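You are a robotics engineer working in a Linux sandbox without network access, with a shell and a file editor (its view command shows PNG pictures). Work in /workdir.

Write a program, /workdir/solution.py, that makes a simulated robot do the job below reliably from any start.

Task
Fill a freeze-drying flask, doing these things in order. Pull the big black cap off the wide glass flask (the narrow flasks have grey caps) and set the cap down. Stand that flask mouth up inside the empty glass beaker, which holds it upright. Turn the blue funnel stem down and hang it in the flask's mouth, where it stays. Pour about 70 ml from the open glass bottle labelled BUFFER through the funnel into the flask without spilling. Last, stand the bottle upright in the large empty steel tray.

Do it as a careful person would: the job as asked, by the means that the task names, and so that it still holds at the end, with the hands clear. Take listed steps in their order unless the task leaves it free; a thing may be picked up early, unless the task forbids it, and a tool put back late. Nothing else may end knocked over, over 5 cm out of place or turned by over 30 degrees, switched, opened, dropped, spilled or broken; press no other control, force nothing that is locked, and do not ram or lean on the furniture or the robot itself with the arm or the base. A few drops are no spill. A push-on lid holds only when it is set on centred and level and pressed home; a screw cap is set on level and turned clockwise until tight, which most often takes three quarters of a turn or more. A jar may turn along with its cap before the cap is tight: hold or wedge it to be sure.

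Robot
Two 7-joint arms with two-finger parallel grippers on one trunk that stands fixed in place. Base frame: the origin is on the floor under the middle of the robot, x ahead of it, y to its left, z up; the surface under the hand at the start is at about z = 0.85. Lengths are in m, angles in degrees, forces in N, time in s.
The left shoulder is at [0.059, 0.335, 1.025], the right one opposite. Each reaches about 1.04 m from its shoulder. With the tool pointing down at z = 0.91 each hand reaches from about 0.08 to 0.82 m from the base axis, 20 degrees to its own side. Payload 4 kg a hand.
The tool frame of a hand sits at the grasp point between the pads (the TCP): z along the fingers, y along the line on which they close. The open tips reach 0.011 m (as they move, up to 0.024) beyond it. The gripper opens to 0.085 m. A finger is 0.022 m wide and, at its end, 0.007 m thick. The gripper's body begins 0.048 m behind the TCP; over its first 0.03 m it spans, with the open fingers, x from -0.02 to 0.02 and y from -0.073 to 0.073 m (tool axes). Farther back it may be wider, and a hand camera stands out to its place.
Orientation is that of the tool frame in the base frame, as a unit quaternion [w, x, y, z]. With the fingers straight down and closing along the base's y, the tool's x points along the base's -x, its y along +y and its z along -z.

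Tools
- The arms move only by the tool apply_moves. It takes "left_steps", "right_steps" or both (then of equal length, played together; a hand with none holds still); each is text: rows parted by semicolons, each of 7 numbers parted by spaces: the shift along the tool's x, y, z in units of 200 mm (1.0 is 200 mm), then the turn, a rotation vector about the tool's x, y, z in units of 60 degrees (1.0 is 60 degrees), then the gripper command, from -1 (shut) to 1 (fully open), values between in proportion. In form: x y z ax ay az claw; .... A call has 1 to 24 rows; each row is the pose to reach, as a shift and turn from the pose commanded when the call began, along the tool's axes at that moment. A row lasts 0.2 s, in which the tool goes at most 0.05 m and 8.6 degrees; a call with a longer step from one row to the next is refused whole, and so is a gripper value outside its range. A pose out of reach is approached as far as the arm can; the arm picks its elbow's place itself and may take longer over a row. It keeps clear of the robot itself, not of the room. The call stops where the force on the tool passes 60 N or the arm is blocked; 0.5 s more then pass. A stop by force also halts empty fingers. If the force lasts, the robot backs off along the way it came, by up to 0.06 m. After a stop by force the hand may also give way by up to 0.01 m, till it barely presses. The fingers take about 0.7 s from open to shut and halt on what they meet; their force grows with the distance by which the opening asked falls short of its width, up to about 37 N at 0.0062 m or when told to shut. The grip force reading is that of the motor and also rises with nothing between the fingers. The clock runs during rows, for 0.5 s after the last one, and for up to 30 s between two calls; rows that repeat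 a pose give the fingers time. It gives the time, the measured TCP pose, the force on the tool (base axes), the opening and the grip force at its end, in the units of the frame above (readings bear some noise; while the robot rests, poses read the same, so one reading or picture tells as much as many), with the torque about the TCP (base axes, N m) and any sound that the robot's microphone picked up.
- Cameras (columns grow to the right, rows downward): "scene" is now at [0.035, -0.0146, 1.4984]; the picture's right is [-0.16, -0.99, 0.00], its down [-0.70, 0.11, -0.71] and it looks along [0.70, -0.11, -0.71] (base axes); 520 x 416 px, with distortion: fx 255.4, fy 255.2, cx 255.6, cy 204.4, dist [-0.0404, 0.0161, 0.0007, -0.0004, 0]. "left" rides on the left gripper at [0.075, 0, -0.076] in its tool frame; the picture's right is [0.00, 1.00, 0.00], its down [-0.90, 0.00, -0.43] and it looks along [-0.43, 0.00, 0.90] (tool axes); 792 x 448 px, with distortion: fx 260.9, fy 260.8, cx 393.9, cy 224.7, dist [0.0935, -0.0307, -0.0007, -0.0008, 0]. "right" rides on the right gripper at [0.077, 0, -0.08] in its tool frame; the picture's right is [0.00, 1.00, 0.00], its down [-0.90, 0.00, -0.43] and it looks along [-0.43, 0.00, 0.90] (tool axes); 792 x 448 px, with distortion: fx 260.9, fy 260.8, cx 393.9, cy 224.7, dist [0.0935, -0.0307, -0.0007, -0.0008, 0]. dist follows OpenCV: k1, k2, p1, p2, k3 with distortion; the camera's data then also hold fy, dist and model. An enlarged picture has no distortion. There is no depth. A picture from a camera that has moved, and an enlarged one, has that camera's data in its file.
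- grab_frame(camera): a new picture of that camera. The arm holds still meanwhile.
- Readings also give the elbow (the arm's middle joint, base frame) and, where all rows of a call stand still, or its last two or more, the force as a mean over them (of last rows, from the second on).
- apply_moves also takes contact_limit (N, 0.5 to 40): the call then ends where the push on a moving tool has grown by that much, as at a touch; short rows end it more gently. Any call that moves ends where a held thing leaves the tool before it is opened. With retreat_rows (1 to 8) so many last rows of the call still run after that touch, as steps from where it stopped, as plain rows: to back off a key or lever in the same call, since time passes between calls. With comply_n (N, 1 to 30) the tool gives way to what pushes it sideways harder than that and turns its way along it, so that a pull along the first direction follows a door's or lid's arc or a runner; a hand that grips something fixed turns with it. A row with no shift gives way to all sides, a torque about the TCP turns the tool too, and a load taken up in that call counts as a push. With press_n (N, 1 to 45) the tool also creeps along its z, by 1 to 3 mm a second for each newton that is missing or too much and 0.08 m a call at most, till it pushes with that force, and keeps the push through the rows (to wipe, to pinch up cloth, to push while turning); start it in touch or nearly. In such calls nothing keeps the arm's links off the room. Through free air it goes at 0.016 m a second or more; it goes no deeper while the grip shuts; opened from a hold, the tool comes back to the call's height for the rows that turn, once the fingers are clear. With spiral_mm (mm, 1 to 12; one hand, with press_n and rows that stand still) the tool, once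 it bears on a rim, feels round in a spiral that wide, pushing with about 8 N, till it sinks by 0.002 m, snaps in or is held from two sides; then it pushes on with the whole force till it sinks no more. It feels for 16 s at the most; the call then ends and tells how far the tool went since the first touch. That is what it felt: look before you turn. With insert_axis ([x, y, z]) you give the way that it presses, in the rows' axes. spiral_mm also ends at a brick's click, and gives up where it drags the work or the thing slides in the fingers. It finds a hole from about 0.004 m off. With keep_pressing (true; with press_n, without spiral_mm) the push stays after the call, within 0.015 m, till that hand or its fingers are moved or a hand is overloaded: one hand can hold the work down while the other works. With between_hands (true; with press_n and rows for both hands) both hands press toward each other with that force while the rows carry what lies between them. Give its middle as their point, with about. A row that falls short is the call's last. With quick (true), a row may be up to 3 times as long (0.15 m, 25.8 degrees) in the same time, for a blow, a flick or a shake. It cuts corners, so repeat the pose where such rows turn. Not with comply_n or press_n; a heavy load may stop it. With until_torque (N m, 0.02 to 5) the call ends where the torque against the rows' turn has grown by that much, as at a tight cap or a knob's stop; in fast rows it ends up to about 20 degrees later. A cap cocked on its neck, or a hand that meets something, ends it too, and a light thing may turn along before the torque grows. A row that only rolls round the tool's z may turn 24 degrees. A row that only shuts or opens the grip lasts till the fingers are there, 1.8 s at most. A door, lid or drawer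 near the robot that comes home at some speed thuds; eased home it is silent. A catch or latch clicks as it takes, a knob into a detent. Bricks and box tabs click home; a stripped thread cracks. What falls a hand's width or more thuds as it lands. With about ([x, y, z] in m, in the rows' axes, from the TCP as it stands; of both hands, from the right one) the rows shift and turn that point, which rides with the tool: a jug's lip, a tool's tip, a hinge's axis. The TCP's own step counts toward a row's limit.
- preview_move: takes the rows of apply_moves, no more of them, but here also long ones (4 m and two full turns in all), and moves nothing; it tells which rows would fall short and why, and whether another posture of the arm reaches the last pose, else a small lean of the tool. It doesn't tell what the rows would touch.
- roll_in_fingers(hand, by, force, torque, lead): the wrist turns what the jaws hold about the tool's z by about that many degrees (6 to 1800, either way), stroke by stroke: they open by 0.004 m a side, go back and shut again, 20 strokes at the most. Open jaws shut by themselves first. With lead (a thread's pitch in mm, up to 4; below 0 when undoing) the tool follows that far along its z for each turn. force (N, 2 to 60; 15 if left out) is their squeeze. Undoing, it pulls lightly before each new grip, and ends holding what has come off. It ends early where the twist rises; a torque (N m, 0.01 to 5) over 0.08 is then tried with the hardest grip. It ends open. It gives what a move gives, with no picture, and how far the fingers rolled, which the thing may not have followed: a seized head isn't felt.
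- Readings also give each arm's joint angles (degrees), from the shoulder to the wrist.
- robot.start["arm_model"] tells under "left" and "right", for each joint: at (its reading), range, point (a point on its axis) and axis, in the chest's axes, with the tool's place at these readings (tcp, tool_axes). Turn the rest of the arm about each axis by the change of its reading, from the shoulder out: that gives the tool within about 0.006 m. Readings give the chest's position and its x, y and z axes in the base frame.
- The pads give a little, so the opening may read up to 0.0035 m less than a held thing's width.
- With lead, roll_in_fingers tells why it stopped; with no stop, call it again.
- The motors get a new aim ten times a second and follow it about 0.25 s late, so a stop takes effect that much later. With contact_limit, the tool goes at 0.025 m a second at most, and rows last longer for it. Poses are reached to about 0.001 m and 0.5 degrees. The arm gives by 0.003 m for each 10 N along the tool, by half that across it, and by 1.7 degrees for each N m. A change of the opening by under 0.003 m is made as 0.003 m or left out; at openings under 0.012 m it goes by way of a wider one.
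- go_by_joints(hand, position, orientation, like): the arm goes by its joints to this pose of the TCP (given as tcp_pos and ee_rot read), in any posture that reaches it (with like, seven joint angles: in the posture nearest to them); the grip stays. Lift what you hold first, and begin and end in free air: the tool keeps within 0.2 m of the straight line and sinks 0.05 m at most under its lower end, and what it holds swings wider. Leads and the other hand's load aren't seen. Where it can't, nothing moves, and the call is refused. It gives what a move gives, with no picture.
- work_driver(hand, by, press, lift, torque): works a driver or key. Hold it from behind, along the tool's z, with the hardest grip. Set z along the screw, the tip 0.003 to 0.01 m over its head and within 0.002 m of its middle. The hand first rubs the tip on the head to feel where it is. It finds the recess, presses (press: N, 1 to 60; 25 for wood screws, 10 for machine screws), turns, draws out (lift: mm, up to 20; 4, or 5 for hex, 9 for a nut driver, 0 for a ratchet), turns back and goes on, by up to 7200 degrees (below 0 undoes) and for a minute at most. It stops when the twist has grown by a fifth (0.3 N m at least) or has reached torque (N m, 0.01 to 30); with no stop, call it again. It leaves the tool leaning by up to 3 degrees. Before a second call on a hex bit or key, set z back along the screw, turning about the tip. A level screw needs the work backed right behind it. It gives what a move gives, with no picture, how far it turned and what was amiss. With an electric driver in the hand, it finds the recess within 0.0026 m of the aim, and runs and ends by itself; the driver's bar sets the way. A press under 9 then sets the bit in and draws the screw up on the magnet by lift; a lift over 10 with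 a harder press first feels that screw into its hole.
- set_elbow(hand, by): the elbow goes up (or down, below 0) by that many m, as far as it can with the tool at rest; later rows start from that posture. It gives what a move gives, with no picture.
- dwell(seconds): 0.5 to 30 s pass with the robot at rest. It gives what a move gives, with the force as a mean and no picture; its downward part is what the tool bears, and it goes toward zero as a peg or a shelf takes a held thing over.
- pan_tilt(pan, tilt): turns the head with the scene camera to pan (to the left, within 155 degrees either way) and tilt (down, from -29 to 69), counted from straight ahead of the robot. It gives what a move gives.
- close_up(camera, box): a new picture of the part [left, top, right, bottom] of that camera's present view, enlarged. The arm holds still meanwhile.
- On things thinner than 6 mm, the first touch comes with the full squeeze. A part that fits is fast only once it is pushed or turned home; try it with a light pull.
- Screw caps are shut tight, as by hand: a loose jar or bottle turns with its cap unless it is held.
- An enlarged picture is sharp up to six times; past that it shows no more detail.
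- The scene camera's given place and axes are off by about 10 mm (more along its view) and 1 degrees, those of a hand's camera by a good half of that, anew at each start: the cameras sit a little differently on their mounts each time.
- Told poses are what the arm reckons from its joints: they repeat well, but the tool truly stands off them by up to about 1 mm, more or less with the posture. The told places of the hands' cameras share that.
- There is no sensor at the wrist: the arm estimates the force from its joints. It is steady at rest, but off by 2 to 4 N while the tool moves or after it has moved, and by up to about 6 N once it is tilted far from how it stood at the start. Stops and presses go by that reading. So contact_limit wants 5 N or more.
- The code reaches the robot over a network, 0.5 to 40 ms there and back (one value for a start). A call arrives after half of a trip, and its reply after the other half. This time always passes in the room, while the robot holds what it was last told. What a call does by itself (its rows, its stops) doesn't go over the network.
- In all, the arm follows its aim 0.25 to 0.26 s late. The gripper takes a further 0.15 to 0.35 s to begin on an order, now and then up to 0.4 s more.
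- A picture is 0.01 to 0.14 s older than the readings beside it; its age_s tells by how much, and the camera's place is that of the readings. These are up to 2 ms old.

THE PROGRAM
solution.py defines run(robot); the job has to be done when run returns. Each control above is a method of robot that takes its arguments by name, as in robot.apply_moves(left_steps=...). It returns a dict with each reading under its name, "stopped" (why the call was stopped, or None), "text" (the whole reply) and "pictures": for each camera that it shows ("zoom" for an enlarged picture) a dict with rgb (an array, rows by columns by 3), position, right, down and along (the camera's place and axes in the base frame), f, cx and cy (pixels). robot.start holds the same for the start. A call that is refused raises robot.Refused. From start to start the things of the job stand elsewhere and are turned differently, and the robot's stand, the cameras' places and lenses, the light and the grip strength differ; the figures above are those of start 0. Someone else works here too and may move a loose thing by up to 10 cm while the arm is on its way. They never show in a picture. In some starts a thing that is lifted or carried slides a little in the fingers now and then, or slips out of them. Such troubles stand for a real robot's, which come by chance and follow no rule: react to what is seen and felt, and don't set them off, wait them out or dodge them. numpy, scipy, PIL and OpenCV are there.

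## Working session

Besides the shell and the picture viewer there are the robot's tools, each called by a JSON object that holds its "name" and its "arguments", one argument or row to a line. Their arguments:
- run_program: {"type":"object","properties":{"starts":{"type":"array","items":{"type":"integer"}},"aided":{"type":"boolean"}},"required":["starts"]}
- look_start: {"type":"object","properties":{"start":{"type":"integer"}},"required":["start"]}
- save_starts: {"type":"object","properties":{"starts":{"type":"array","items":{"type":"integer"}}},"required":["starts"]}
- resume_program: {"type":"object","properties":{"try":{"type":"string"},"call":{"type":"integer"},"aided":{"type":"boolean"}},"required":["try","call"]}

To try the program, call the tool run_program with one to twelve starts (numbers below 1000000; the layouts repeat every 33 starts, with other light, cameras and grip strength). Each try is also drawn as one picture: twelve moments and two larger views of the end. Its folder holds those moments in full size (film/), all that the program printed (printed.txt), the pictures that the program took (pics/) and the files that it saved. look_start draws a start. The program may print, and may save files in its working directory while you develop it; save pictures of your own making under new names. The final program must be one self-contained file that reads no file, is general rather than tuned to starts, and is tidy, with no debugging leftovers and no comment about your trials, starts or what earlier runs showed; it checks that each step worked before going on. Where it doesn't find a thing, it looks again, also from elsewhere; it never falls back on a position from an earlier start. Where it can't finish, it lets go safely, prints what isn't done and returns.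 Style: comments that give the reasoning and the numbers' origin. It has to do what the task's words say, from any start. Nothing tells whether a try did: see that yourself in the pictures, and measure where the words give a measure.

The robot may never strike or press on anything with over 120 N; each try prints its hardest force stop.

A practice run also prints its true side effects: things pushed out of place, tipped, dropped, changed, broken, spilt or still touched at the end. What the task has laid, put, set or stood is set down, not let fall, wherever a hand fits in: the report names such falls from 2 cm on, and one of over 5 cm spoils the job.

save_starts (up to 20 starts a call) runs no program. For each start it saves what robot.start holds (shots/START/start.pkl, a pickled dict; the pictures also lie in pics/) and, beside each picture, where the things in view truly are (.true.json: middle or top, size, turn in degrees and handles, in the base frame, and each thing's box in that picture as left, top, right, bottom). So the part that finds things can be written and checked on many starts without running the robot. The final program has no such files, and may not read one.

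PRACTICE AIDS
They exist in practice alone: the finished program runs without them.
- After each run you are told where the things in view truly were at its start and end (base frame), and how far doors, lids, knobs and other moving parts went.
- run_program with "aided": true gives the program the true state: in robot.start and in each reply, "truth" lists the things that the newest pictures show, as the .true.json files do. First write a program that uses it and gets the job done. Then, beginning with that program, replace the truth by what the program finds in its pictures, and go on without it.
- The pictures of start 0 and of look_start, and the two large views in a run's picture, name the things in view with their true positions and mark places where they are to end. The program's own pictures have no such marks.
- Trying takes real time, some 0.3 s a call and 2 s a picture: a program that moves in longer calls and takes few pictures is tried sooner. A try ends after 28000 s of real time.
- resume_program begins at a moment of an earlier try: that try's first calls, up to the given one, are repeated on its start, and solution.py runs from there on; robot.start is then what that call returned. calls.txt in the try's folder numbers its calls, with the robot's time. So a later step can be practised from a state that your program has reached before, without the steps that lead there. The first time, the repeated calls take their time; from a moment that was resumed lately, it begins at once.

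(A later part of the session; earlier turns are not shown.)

```bash
cd /workdir && ls && wc -l src/*.py
```

```text
__pycache__
ed.py
exp1.py
exp2.py
exp3.py
exp4.py
exp5.py
exp6.py
expbase.py
hold.py
kin.py
last.sh
lib0.py
ls_truth.py
mk.sh
mock.py
off.py
pics
runs
sheet.py
shots
show.py
solution.py
src
start0
t_dbg.py
t_find.py
t_fing.py
t_lev.py
t_lev2.py
t_lev3.py
t_prof.py
t_rank.py
t_tray.py
tmp
vis0.py
   47 src/dev.py
  271 src/p1.py
  256 src/p2.py
  420 src/p3.py
  126 src/p4.py
  225 src/p5.py
  446 src/p6.py
 1791 total
```

```bash
cd /workdir && cat src/p1.py src/p2.py
```

```text
"""Fill a freeze-drying flask.

The left hand lifts the wide flask and holds it while the right hand pulls the cap off,
sets it down, takes the flask by its neck and stands it in the beaker.  The left hand
lifts the funnel by its stem and passes it to the right hand, which pinches its wall and
hangs it in the flask.  The right hand pours while the left camera reads the level, and
then stands the bottle in the tray.

All things are found with the two hand cameras, whose places on their mounts are first
measured from the pictures themselves.  Units are m, degrees and ml.  A pose is a 4 x 4
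matrix in the base frame; most functions also take stacks of them.
"""
import copy
import itertools
import math
from dataclasses import dataclass, field

import cv2
import numpy as np
from scipy.ndimage import gaussian_filter1d, maximum_filter1d
from scipy.optimize import least_squares
from scipy.spatial.transform import Rotation

TABLE = 0.85                      # height of the bench, as given
TALLEST = 0.14                    # no loose thing on it is higher: the bottle measures 0.136
UP = np.array([0.0, 0.0, 1.0])
RANDOM = np.random.default_rng(0)


class Trouble(Exception):
    """A step did not work out; the message says how."""


# ---------------------------------------------------------------- geometry

def unit(v):
    v = np.asarray(v, float)
    return v / np.maximum(np.linalg.norm(v, axis=-1, keepdims=True), 1e-12)


def turn(axis, degrees):
    return Rotation.from_rotvec(unit(axis) * math.radians(degrees)).as_matrix()


def level(heading):
    """The level unit vector with this heading (0 is ahead, 90 is to the left)."""
    return np.array([math.cos(math.radians(heading)), math.sin(math.radians(heading)), 0.0])


def heading_of(v):
    return math.degrees(math.atan2(v[1], v[0]))


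def angle_between(a, b):
    return np.degrees(np.arccos(np.clip((unit(a) * unit(b)).sum(-1), -1, 1)))


def pose(place=(0, 0, 0), axes=np.eye(3)):
    place, axes = np.asarray(place, float), np.asarray(axes, float)
    T = np.zeros(np.broadcast_shapes(place.shape[:-1], axes.shape[:-2]) + (4, 4))
    T[..., :3, :3], T[..., :3, 3], T[..., 3, 3] = axes, place, 1.0
    return T


def axes_of(z, x):
    """The axes whose z is given and whose x comes nearest to the given one."""
    z = unit(z)
    x = unit(np.asarray(x, float) - z * (z @ x))
    return np.column_stack([x, np.cross(z, x), z])


def tool(heading, pitch, roll=0.0):
    """Tool axes: fingers along `heading`, `pitch` below level, camera on top at roll 0."""
    return (turn(UP, heading) @ turn([0, 1, 0], pitch) @ axes_of([1, 0, 0], UP)
            @ turn(UP, roll))


def nudge(change):
    """The pose given by three shifts and a rotation vector."""
    return pose(change[:3], Rotation.from_rotvec(change[3:]).as_matrix())


def moved(T, by):
    return pose(T[:3, 3] + by, T[:3, :3])


def backed(T, by):
    return moved(T, -by * T[:3, 2])


def carry(T, points):
    """Points (n, 3) given in the frame(s) T, in the base frame."""
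    return np.asarray(points) @ np.swapaxes(T[..., :3, :3], -1, -2) + T[..., None, :3, 3]


def at(T, *point):
    return T[:3, :3] @ np.array(point, float) + T[:3, 3]


def inverse(T):
    return np.linalg.inv(T)


def turn_between(A, B):
    """Rotation vector(s) in the base frame that take the axes of pose A to those of B."""
    R = B[..., :3, :3] @ np.swapaxes(A[..., :3, :3], -1, -2)
    return Rotation.from_matrix(R.reshape(-1, 3, 3)).as_rotvec().reshape(R.shape[:-1])


def between(A, B, share):
    R = Rotation.from_rotvec(turn_between(A, B) * share).as_matrix()
    return pose(A[..., :3, 3] + share * (B - A)[..., :3, 3], R @ A[..., :3, :3])


def steps_between(A, B, shift, degrees):
    """How many steps of at most this shift and turn lead from A to B."""
    return max(1, math.ceil(np.linalg.norm((B - A)[..., :3, 3], axis=-1).max() / shift),
               math.ceil(np.degrees(np.linalg.norm(turn_between(A, B), axis=-1)).max() / degrees))


# ---------------------------------------------------------------- arm model

# Lengths, joint senses and ranges are those of robot.start["arm_model"], without its
# offsets of 5 mm.  That is enough to foresee where the links go.
UPPER_ARM, FOREARM, WRIST_TO_TCP = 0.421, 0.3143, 0.3095
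SHOULDER = {'left': np.array([0.06, 0.33, 1.025]), 'right': np.array([0.06, -0.33, 1.025])}
SENSE = {'left': np.array([-1, 1, 1, 1, 1, 1, 1]), 'right': np.array([1, 1, -1, 1, -1, 1, -1])}
# The elbow is kept bent by 14 degrees or more, so that model errors never leave a pose out of reach.
JOINT_MIN = np.array([-175, -126, -175, 14, -175, -117, -175])
JOINT_MAX = np.array([175, 126, 175, 145, 175, 117, 175])
ELBOW_SWINGS = np.radians(np.arange(-45, 106, 15))    # from straight up, outward positive


def about(axis, angle):
    """Rotation matrices about y (axis 1) or z (axis 2), for an array of angles in radians."""
    a, b = (axis + 1) % 3, (axis + 2) % 3
    R = np.zeros(np.shape(angle) + (3, 3))
    R[..., axis, axis] = 1
    R[..., a, a] = R[..., b, b] = np.cos(angle)
    R[..., b, a] = np.sin(angle)
    R[..., a, b] = -R[..., b, a]
    return R


def forward(side, joints):
    """Tool pose, elbow, wrist and the seven joint axes for joint angles (..., 7)."""
    q = np.radians(joints * SENSE[side])
    R, axes = np.eye(3), []
    for i in range(7):
        R = R @ about(2 - i % 2, q[..., i])
        axes.append(R[..., 2 - i % 2])
    elbow = SHOULDER[side] + UPPER_ARM * axes[2]
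    wrist = elbow + FOREARM * axes[4]
    return pose(wrist + WRIST_TO_TCP * axes[6], R * [-1, -1, 1]), elbow, wrist, np.stack(axes, -2)


def postures(side, T):
    """All joint angles (n, 7) that reach a tool pose, for a range of elbow swings."""
    d = T[:3, 3] - WRIST_TO_TCP * T[:3, 2] - SHOULDER[side]
    span = np.linalg.norm(d)
    if not UPPER_ARM - FOREARM < span < UPPER_ARM + FOREARM:
        return np.zeros((0, 7))
    along = (UPPER_ARM ** 2 - FOREARM ** 2 + span ** 2) / (2 * span)
    high = unit(UP - d * d[2] / span ** 2)
    out = np.cross(high, d / span) * (1 if side == 'left' else -1)
    ring = np.outer(np.cos(ELBOW_SWINGS), high) + np.outer(np.sin(ELBOW_SWINGS), out)
    upper = along * d / span + math.sqrt(UPPER_ARM ** 2 - along ** 2) * ring

    def bend(v, sign):                    # the z and y turns that bring z onto v
        return np.arctan2(sign * v[:, 1], sign * v[:, 0]), sign * np.radians(angle_between(v, UP))

    found = []
    for shoulder_sign, wrist_sign in itertools.product((1, -1), repeat=2):
        q1, q2 = bend(upper, shoulder_sign)
        R = about(2, q1) @ about(1, q2)
        q3, q4 = bend(np.einsum('nji,nj->ni', R, d - upper), 1)
        rest = np.swapaxes(R @ about(2, q3) @ about(1, q4), 1, 2) @ (T[:3, :3] * [-1, -1, 1])
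        q5, q6 = bend(rest[:, :, 2], wrist_sign)
        q7 = np.arctan2(wrist_sign * rest[:, 2, 1], -wrist_sign * rest[:, 2, 0])
        found.append(np.degrees(np.column_stack([q1, q2, q3, q4, q5, q6, q7])) * SENSE[side])
    found = np.concatenate(found)
    return found[joint_room(found) > 5]


def joint_room(joints):
    return np.minimum(joints - JOINT_MIN, JOINT_MAX - joints).min(-1)


def follow(side, joints, T):
    """The joints (n, 7) after a short row to T, and how far the tool falls short.

    apply_moves changes the joints as little as it can, like damped least squares.
    """
    for last in (False, False, False, True):
        now, elbow, wrist, axes = forward(side, joints)
        miss = np.concatenate([(T - now)[:, :3, 3], turn_between(now, T)], 1)
        if last:
            return joints, np.linalg.norm(miss, axis=1)
        pivots = np.stack([elbow * 0 + SHOULDER[side]] * 3 + [elbow] + [wrist] * 3, 1)
        J = np.concatenate([np.cross(axes, now[:, None, :3, 3] - pivots), axes], 2)
        pull = np.linalg.solve(np.swapaxes(J, 1, 2) @ J + 1e-4 * np.eye(6), miss[..., None])
        joints = joints + np.degrees(J @ pull)[..., 0] * SENSE[side]


# ---------------------------------------------------------------- solids

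def finger_balls(gap):
    """Tips, pads and inner links of the fingers as balls (x, y, z, radius) in the tool frame."""
    return np.array([[0, s * y, z, r] for s in (1, -1) for y, z, r in (
        (gap / 2 + 0.003, 0.012, 0.010), (gap / 2 + 0.006, -0.008, 0.012),
        (gap / 4 + 0.014, -0.042, 0.019))])


def hand_balls(gap):
    """The rest of the hand, from the given gripper sizes and from pictures of it."""
    sides = [[x, s * y, z, r] for s in (1, -1) for x, y, z, r in (
        (0, gap / 2 + 0.016, -0.032, 0.016),          # middle finger joint
        (0, 0.044 + gap / 7, -0.065, 0.020),          # outer link
        (0, 0.035, -0.090, 0.024),                    # knuckle
        (0.055, 0.028, -0.162, 0.024))]               # sensor bar on the wrist
    return np.array(sides + [
        [0, 0, -0.078, 0.030], [0, 0, -0.112, 0.043], [0, 0, -0.148, 0.044],      # body
        [-0.048, 0, -0.118, 0.022],                                               # cable box
        [0.082, 0, -0.088, 0.024], [0.055, 0, -0.108, 0.016],                     # camera, stalk
        [0, 0, -0.19, 0.047], [0, 0, -0.23, 0.047], [0, 0, -0.27, 0.05], [0, 0, -0.31, 0.053]])


@dataclass
class Block:
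    """An upright box that stands on the floor; `corners` are its low and high x, y in `frame`."""
    corners: tuple
    top: float
    frame: np.ndarray = field(default_factory=pose)

    def distance(self, points):
        xy = (points - self.frame[:3, 3]) @ self.frame[:3, :2]
        out = np.maximum(self.corners[0] - xy, xy - self.corners[1])
        out = np.concatenate([out, points[..., 2:] - self.top], -1)
        return np.linalg.norm(np.maximum(out, 0), axis=-1) + np.minimum(out.max(-1), 0)


@dataclass
class Column:
    """An upright cylinder that stands on the floor."""
    middle: np.ndarray
    radius: float
    top: float

    def distance(self, points):
        side = np.linalg.norm(points[..., :2] - self.middle[:2], axis=-1) - self.radius
        over = points[..., 2] - self.top
        return np.hypot(np.maximum(side, 0), np.maximum(over, 0)) + np.minimum(np.maximum(side, over), 0)


@dataclass
class Balls:
    middles: np.ndarray
    radii: np.ndarray

    def distance(self, points):
        squares = ((points ** 2).sum(-1)[..., None] - 2 * points @ self.middles.T
                   + (self.middles ** 2).sum(-1))
        return (np.sqrt(np.maximum(squares, 0)) - self.radii).min(-1)


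def bench_up_to(height):
    """All room over the bench up to a height.  Its edge lies 0.24 m or more ahead of the robot."""
    return Block(((0.24, -2), (2, 2)), TABLE + height)


MAST = Column(np.zeros(3), 0.075, 1.58)       # the robot's own mast and head


# ---------------------------------------------------------------- moving an arm

class NoWay(Trouble):
    """No clear way was found; the arm has not left the free air."""


class Slipped(Trouble):
    """The thing in a hand has left it."""


class Arm:
    """One arm: its readings, what it holds, and moves that are checked before they are made."""

    def __init__(self, cell, side):
        self.cell, self.side = cell, side
        self.opening = 0.085          # as last commanded; 0 means shut with full force
        self.load = None              # the Thing in the fingers
        self.hold = None              # its pose in the tool frame
        self.last_gap = 0.0
        self.ahead = None             # the joints along the path that was last planned
        self.mount = np.zeros(6)      # shift and turn of the camera off its told place
        self.lens = None              # a view of its camera, in the tool frame

    def reading(self, name):
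        return self.cell.readings[f'{self.side}_{name}']

    @property
    def pose(self):
        w, x, y, z = self.reading('ee_rot')
        return pose(self.reading('tcp_pos'), Rotation.from_quat([x, y, z, w]).as_matrix())

    @property
    def joints(self):
        return np.array(self.reading('joint angles'), float)

    @property
    def gap(self):
        return self.reading('finger_gap')

    # ---- what the arm takes up

    def balls(self, joints, gap=None):
        """Middles and radii of the arm's balls, and how many of them, first, are fingers and load."""
        T, elbow, wrist, _ = forward(self.side, joints)
        gap = self.gap if gap is None else gap
        front = finger_balls(gap)
        if self.load:
            load = self.load.shape.balls
            front = np.vstack([front, np.column_stack([carry(self.hold, load[:, :3]), load[:, 3]])])
        local = np.vstack([front, hand_balls(gap)])
        links = ([wrist + (elbow - wrist) * k / 5 for k in range(1, 6)]
                 + [elbow + (SHOULDER[self.side] - elbow) * k / 6 for k in range(1, 7)])
        middles = np.concatenate([carry(T, local[:, :3]), np.stack(links, -2)], -2)
        return middles, np.concatenate([local[:, 3], np.full(len(links), 0.056)]), len(front)

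    def solid(self, joints=None):
        """The arm as it stands, or all that it sweeps in a row of postures."""
        middles, radii, _ = self.balls(self.joints[None] if joints is None else joints)
        return Balls(middles.reshape(-1, 3), np.tile(radii, len(middles)))

    def clearance(self, joints, solids, touchable=(), gap=None):
        """The least distance to the solids; fingers and load may meet the touchable ones."""
        middles, radii, front = self.balls(joints, gap)
        # Against its own upper arm, only the hand counts: the links adjoin it.
        own = np.linalg.norm(middles[..., :-13, None, :] - middles[..., None, -4:, :], axis=-1)
        room = [(own - radii[:-13, None] - radii[-4:]).min((-1, -2))]
        room += [(s.distance(middles) - radii).min(-1) for s in solids]
        room += [(s.distance(middles[..., front:, :]) - radii[front:]).min(-1) for s in touchable]
        return np.min(room, 0)

    # ---- planning

    def weigh(self, paths, costs, solids, touchable, gap):
        """Try each path (poses in a row) from each posture at its first pose.

        Returns the path's number and the joints along it for all that fit, best first.
        """
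        firsts = [postures(self.side, path[0]) for path in paths]
        which = np.repeat(np.arange(len(paths)), [len(f) for f in firsts])
        traces = np.concatenate(firsts)[:, None]
        room, slack = np.ones(len(which)), np.full(len(which), 90.0)
        stations = [paths[:, 0]]
        for A, B in itertools.pairwise(paths.swapaxes(0, 1)):
            n = steps_between(A, B, 0.035, 12)
            stations += [between(A, B, k / n) for k in range(1, n + 1)]
        for T in stations:
            if len(which) == 0:
                return []
            joints, short = follow(self.side, traces[:, -1], T[which])
            room = np.minimum(room, self.clearance(joints, solids, touchable, gap))
            slack = np.minimum(slack, joint_room(joints))
            # A joint that leaps in one short step marks a singular posture.
            keep = (room > 0) & (slack > 5) & (short < 0.003) & (abs(joints - traces[:, -1]).max(1) < 25)
            traces = np.concatenate([traces, joints[:, None]], 1)
            which, traces, room, slack = (a[keep] for a in (which, traces, room, slack))
        # A cost of 1 is worth 10 mm of clearance under 40 mm (3 mm under 12 mm), 10 degrees of
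        # joint room under 25, 0.25 m of elbow height or 200 degrees of joint travel.
        cost = (costs[which] + np.maximum(0.04 - room, 0) / 0.01 + np.maximum(0.012 - room, 0) / 0.004
                + np.maximum(25 - slack, 0) / 10 - forward(self.side, traces)[1][..., 2].min(1) / 0.25
                + abs(traces[:, 0] - self.joints).max(1) / 200)
        return [(which[i], traces[i]) for i in np.argsort(cost)]

    def route(self, goal):
        """Postures that lead to the goal joints in straight joint moves, high over all things."""
        start, solids = self.joints, self.cell.overhead(self)
        need = min(0.03, *self.clearance(np.array([start, goal]), solids)) - 0.004

        def clear(a, b):
            n = max(3, math.ceil(abs(a - b).max() / 6))
            way = np.linspace(a, b, n)
            if self.load:
                lean = angle_between((forward(self.side, way)[0] @ self.hold)[:, :3, 2], UP)
                if lean.max() > self.load.shape.most_lean:
                    return False
            return self.clearance(way, solids).min() > need

        if clear(start, goal):
            return [goal]
        # Otherwise go by way of one posture near the middle, trying the shortest ways first.
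        middle = between(*forward(self.side, np.array([start, goal]))[0], 0.5)
        vias = [RANDOM.normal((start + goal) / 2, 25, (150, 7))]
        for _ in range(12):
            place = middle[:3, 3] + RANDOM.normal([0, 0, 0.08], 0.08)
            vias.append(postures(self.side, pose(place, turn(UP, RANDOM.normal(0, 35)) @ middle[:3, :3])))
        vias = np.concatenate(vias)
        vias = vias[(joint_room(vias) > 10) & (self.clearance(vias, solids) > need + 0.01)]
        length = np.linalg.norm(vias - start, axis=1) + np.linalg.norm(vias - goal, axis=1)
        for via in vias[np.argsort(length)[:80]]:
            if clear(start, via) and clear(via, goal):
                return [via, goal]
        return None

    def reach(self, choices, path, room=None, gap=None):
        """Go to the first pose of the best path, in a posture that suits the rest of it.

        `choices` maps each argument of `path` to its cost.  `room` is what Cell.room gives;
        without it the whole path has to lie high over the things.  Returns the choice made.
        """
        self.rise()
        keys = list(choices)
        paths = np.array([path(key) for key in keys])
        solids, touchable = room or (self.cell.overhead(self), [])
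        ways = self.weigh(paths, np.array(list(choices.values())), solids, touchable, gap) if keys else []
        for number, trace in ways[:40]:
            vias = self.route(trace[0])
            if vias is None:
                continue
            try:
                for via in vias[:-1]:
                    self.swing(via)
                self.swing(trace[0], paths[number, 0])
            except self.cell.robot.Refused:
                continue
            self.ahead = trace
            return keys[number]
        raise NoWay(f'the {self.side} arm has no clear way to where it is needed')

    def go(self, T):
        self.reach({0: 0}, lambda _: [T])

    # ---- moving

    def swing(self, goal, T=None):
        """A straight joint move, halved until each part is one that go_by_joints takes as it is."""
        start = self.joints
        places = forward(self.side, np.linspace(start, goal, 13))[0][:, :3, 3]
        astray = np.linalg.norm(places - np.linspace(places[0], places[-1], 13), axis=1).max()
        sink = min(places[0, 2], places[-1, 2]) - places[:, 2].min()
        if astray > 0.14 or sink > 0.03:           # its limits are 0.2 and 0.05 m
            self.swing((start + goal) / 2)
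            return self.swing(goal, T)
        T = forward(self.side, goal)[0] if T is None else T
        x, y, z, w = Rotation.from_matrix(T[:3, :3]).as_quat().tolist()
        self.cell.note(self.cell.robot.go_by_joints(
            hand=self.side, position=T[:3, 3].tolist(), orientation=[w, x, y, z], like=goal.tolist()))
        self.check_load()
        if self.cell.readings['stopped']:
            raise Trouble(f"the {self.side} arm was stopped: {self.cell.readings['stopped']}")

    def rows(self, poses, **options):
        """One apply_moves call through these poses; tells whether it ran to its end."""
        local = inverse(self.pose) @ np.array(poses)
        turns = np.degrees(Rotation.from_matrix(local[:, :3, :3]).as_rotvec())
        claw = np.full(len(local), self.opening / 0.085 * 2 - 1)
        table = np.column_stack([local[:, :3, 3] / 0.2, turns / 60, claw])
        text = '; '.join(' '.join(f'{v:.5f}' for v in row) for row in table)
        self.cell.note(self.cell.robot.apply_moves(**{f'{self.side}_steps': text}, **options))
        self.check_load()
        return not self.cell.readings['stopped']

    def slide(self, *poses, step=0.025, degrees=6.0, feel=None):
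        """Move straight through the poses.  With `feel` (N) a touch ends it and gives False."""
        way = [self.pose]
        for T in poses:
            n = steps_between(way[-1], T, step, degrees)
            way += [between(way[-1], T, k / n) for k in range(1, n + 1)]
        for i in range(1, len(way), 24):
            if not self.rows(way[i:i + 24], **({'contact_limit': feel} if feel else {})):
                if feel:
                    return False
                raise Trouble(f"the {self.side} arm was stopped: {self.cell.readings['stopped']}")
        if np.linalg.norm((self.pose - way[-1])[:3, 3]) > 0.012:
            raise Trouble(f'the {self.side} arm fell short of a pose')
        return True

    def shift(self, by, **options):
        return self.slide(moved(self.pose, by), **options)

    def rise(self):
        """Back away from the other hand, and lift hand and load out of the height at which things stand."""
        if not self.load and self.clearance(self.joints, [self.cell.other(self).solid()]) < 0.01:
            self.slide(backed(self.pose, 0.07))
        middles, radii, _ = self.balls(self.joints)
        lack = TABLE + TALLEST + 0.02 - (middles[:-11, 2] - radii[:-11]).min()
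        if lack > 0:
            self.shift(UP * (lack + 0.012))

    def set_opening(self, opening):
        self.opening = opening
        self.rows([self.pose] * 3)

    def grip(self, thing, width):
        """Shut on a thing of that width; open again and give False if the gap says otherwise."""
        before = self.opening
        self.set_opening(0.0)
        if not width - 0.005 < self.gap < width + 0.004:      # the pads give by up to 3.5 mm
            self.set_opening(before)
            return False
        self.load, self.hold = thing, inverse(self.pose) @ thing.pose
        self.last_gap, thing.base = self.gap, None
        return True

    def release(self, opening=0.085):
        self.load = None
        self.set_opening(opening)

    def placing(self, place, heading, up=UP):
        """The tool pose, fingers toward `heading`, that has the load's foot at `place`, its axis along `up`."""
        fingers = heading_of(inverse(self.hold)[:3, 2])
        return pose(place, axes_of(up, level(heading)) @ turn(UP, -fingers)) @ inverse(self.hold)

    def check_load(self):
        """Carry the load's pose along, and notice if it is gone."""
        if not self.load:
            return
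        self.load.pose = self.pose @ self.hold
        if self.cell.readings['stopped'] or self.gap < self.last_gap - 0.002:
            stopped = self.cell.readings['stopped']
            self.cell.note({**self.cell.robot.dwell(seconds=1.0), 'stopped': stopped})    # empty fingers shut
        self.last_gap = self.gap
        if self.gap < 0.0015:
            thing, self.load = self.load, None
            thing.lost = thing is not self.cell.other(self).load
            raise Slipped(f'the {thing.name} slipped out of the {self.side} hand')
```

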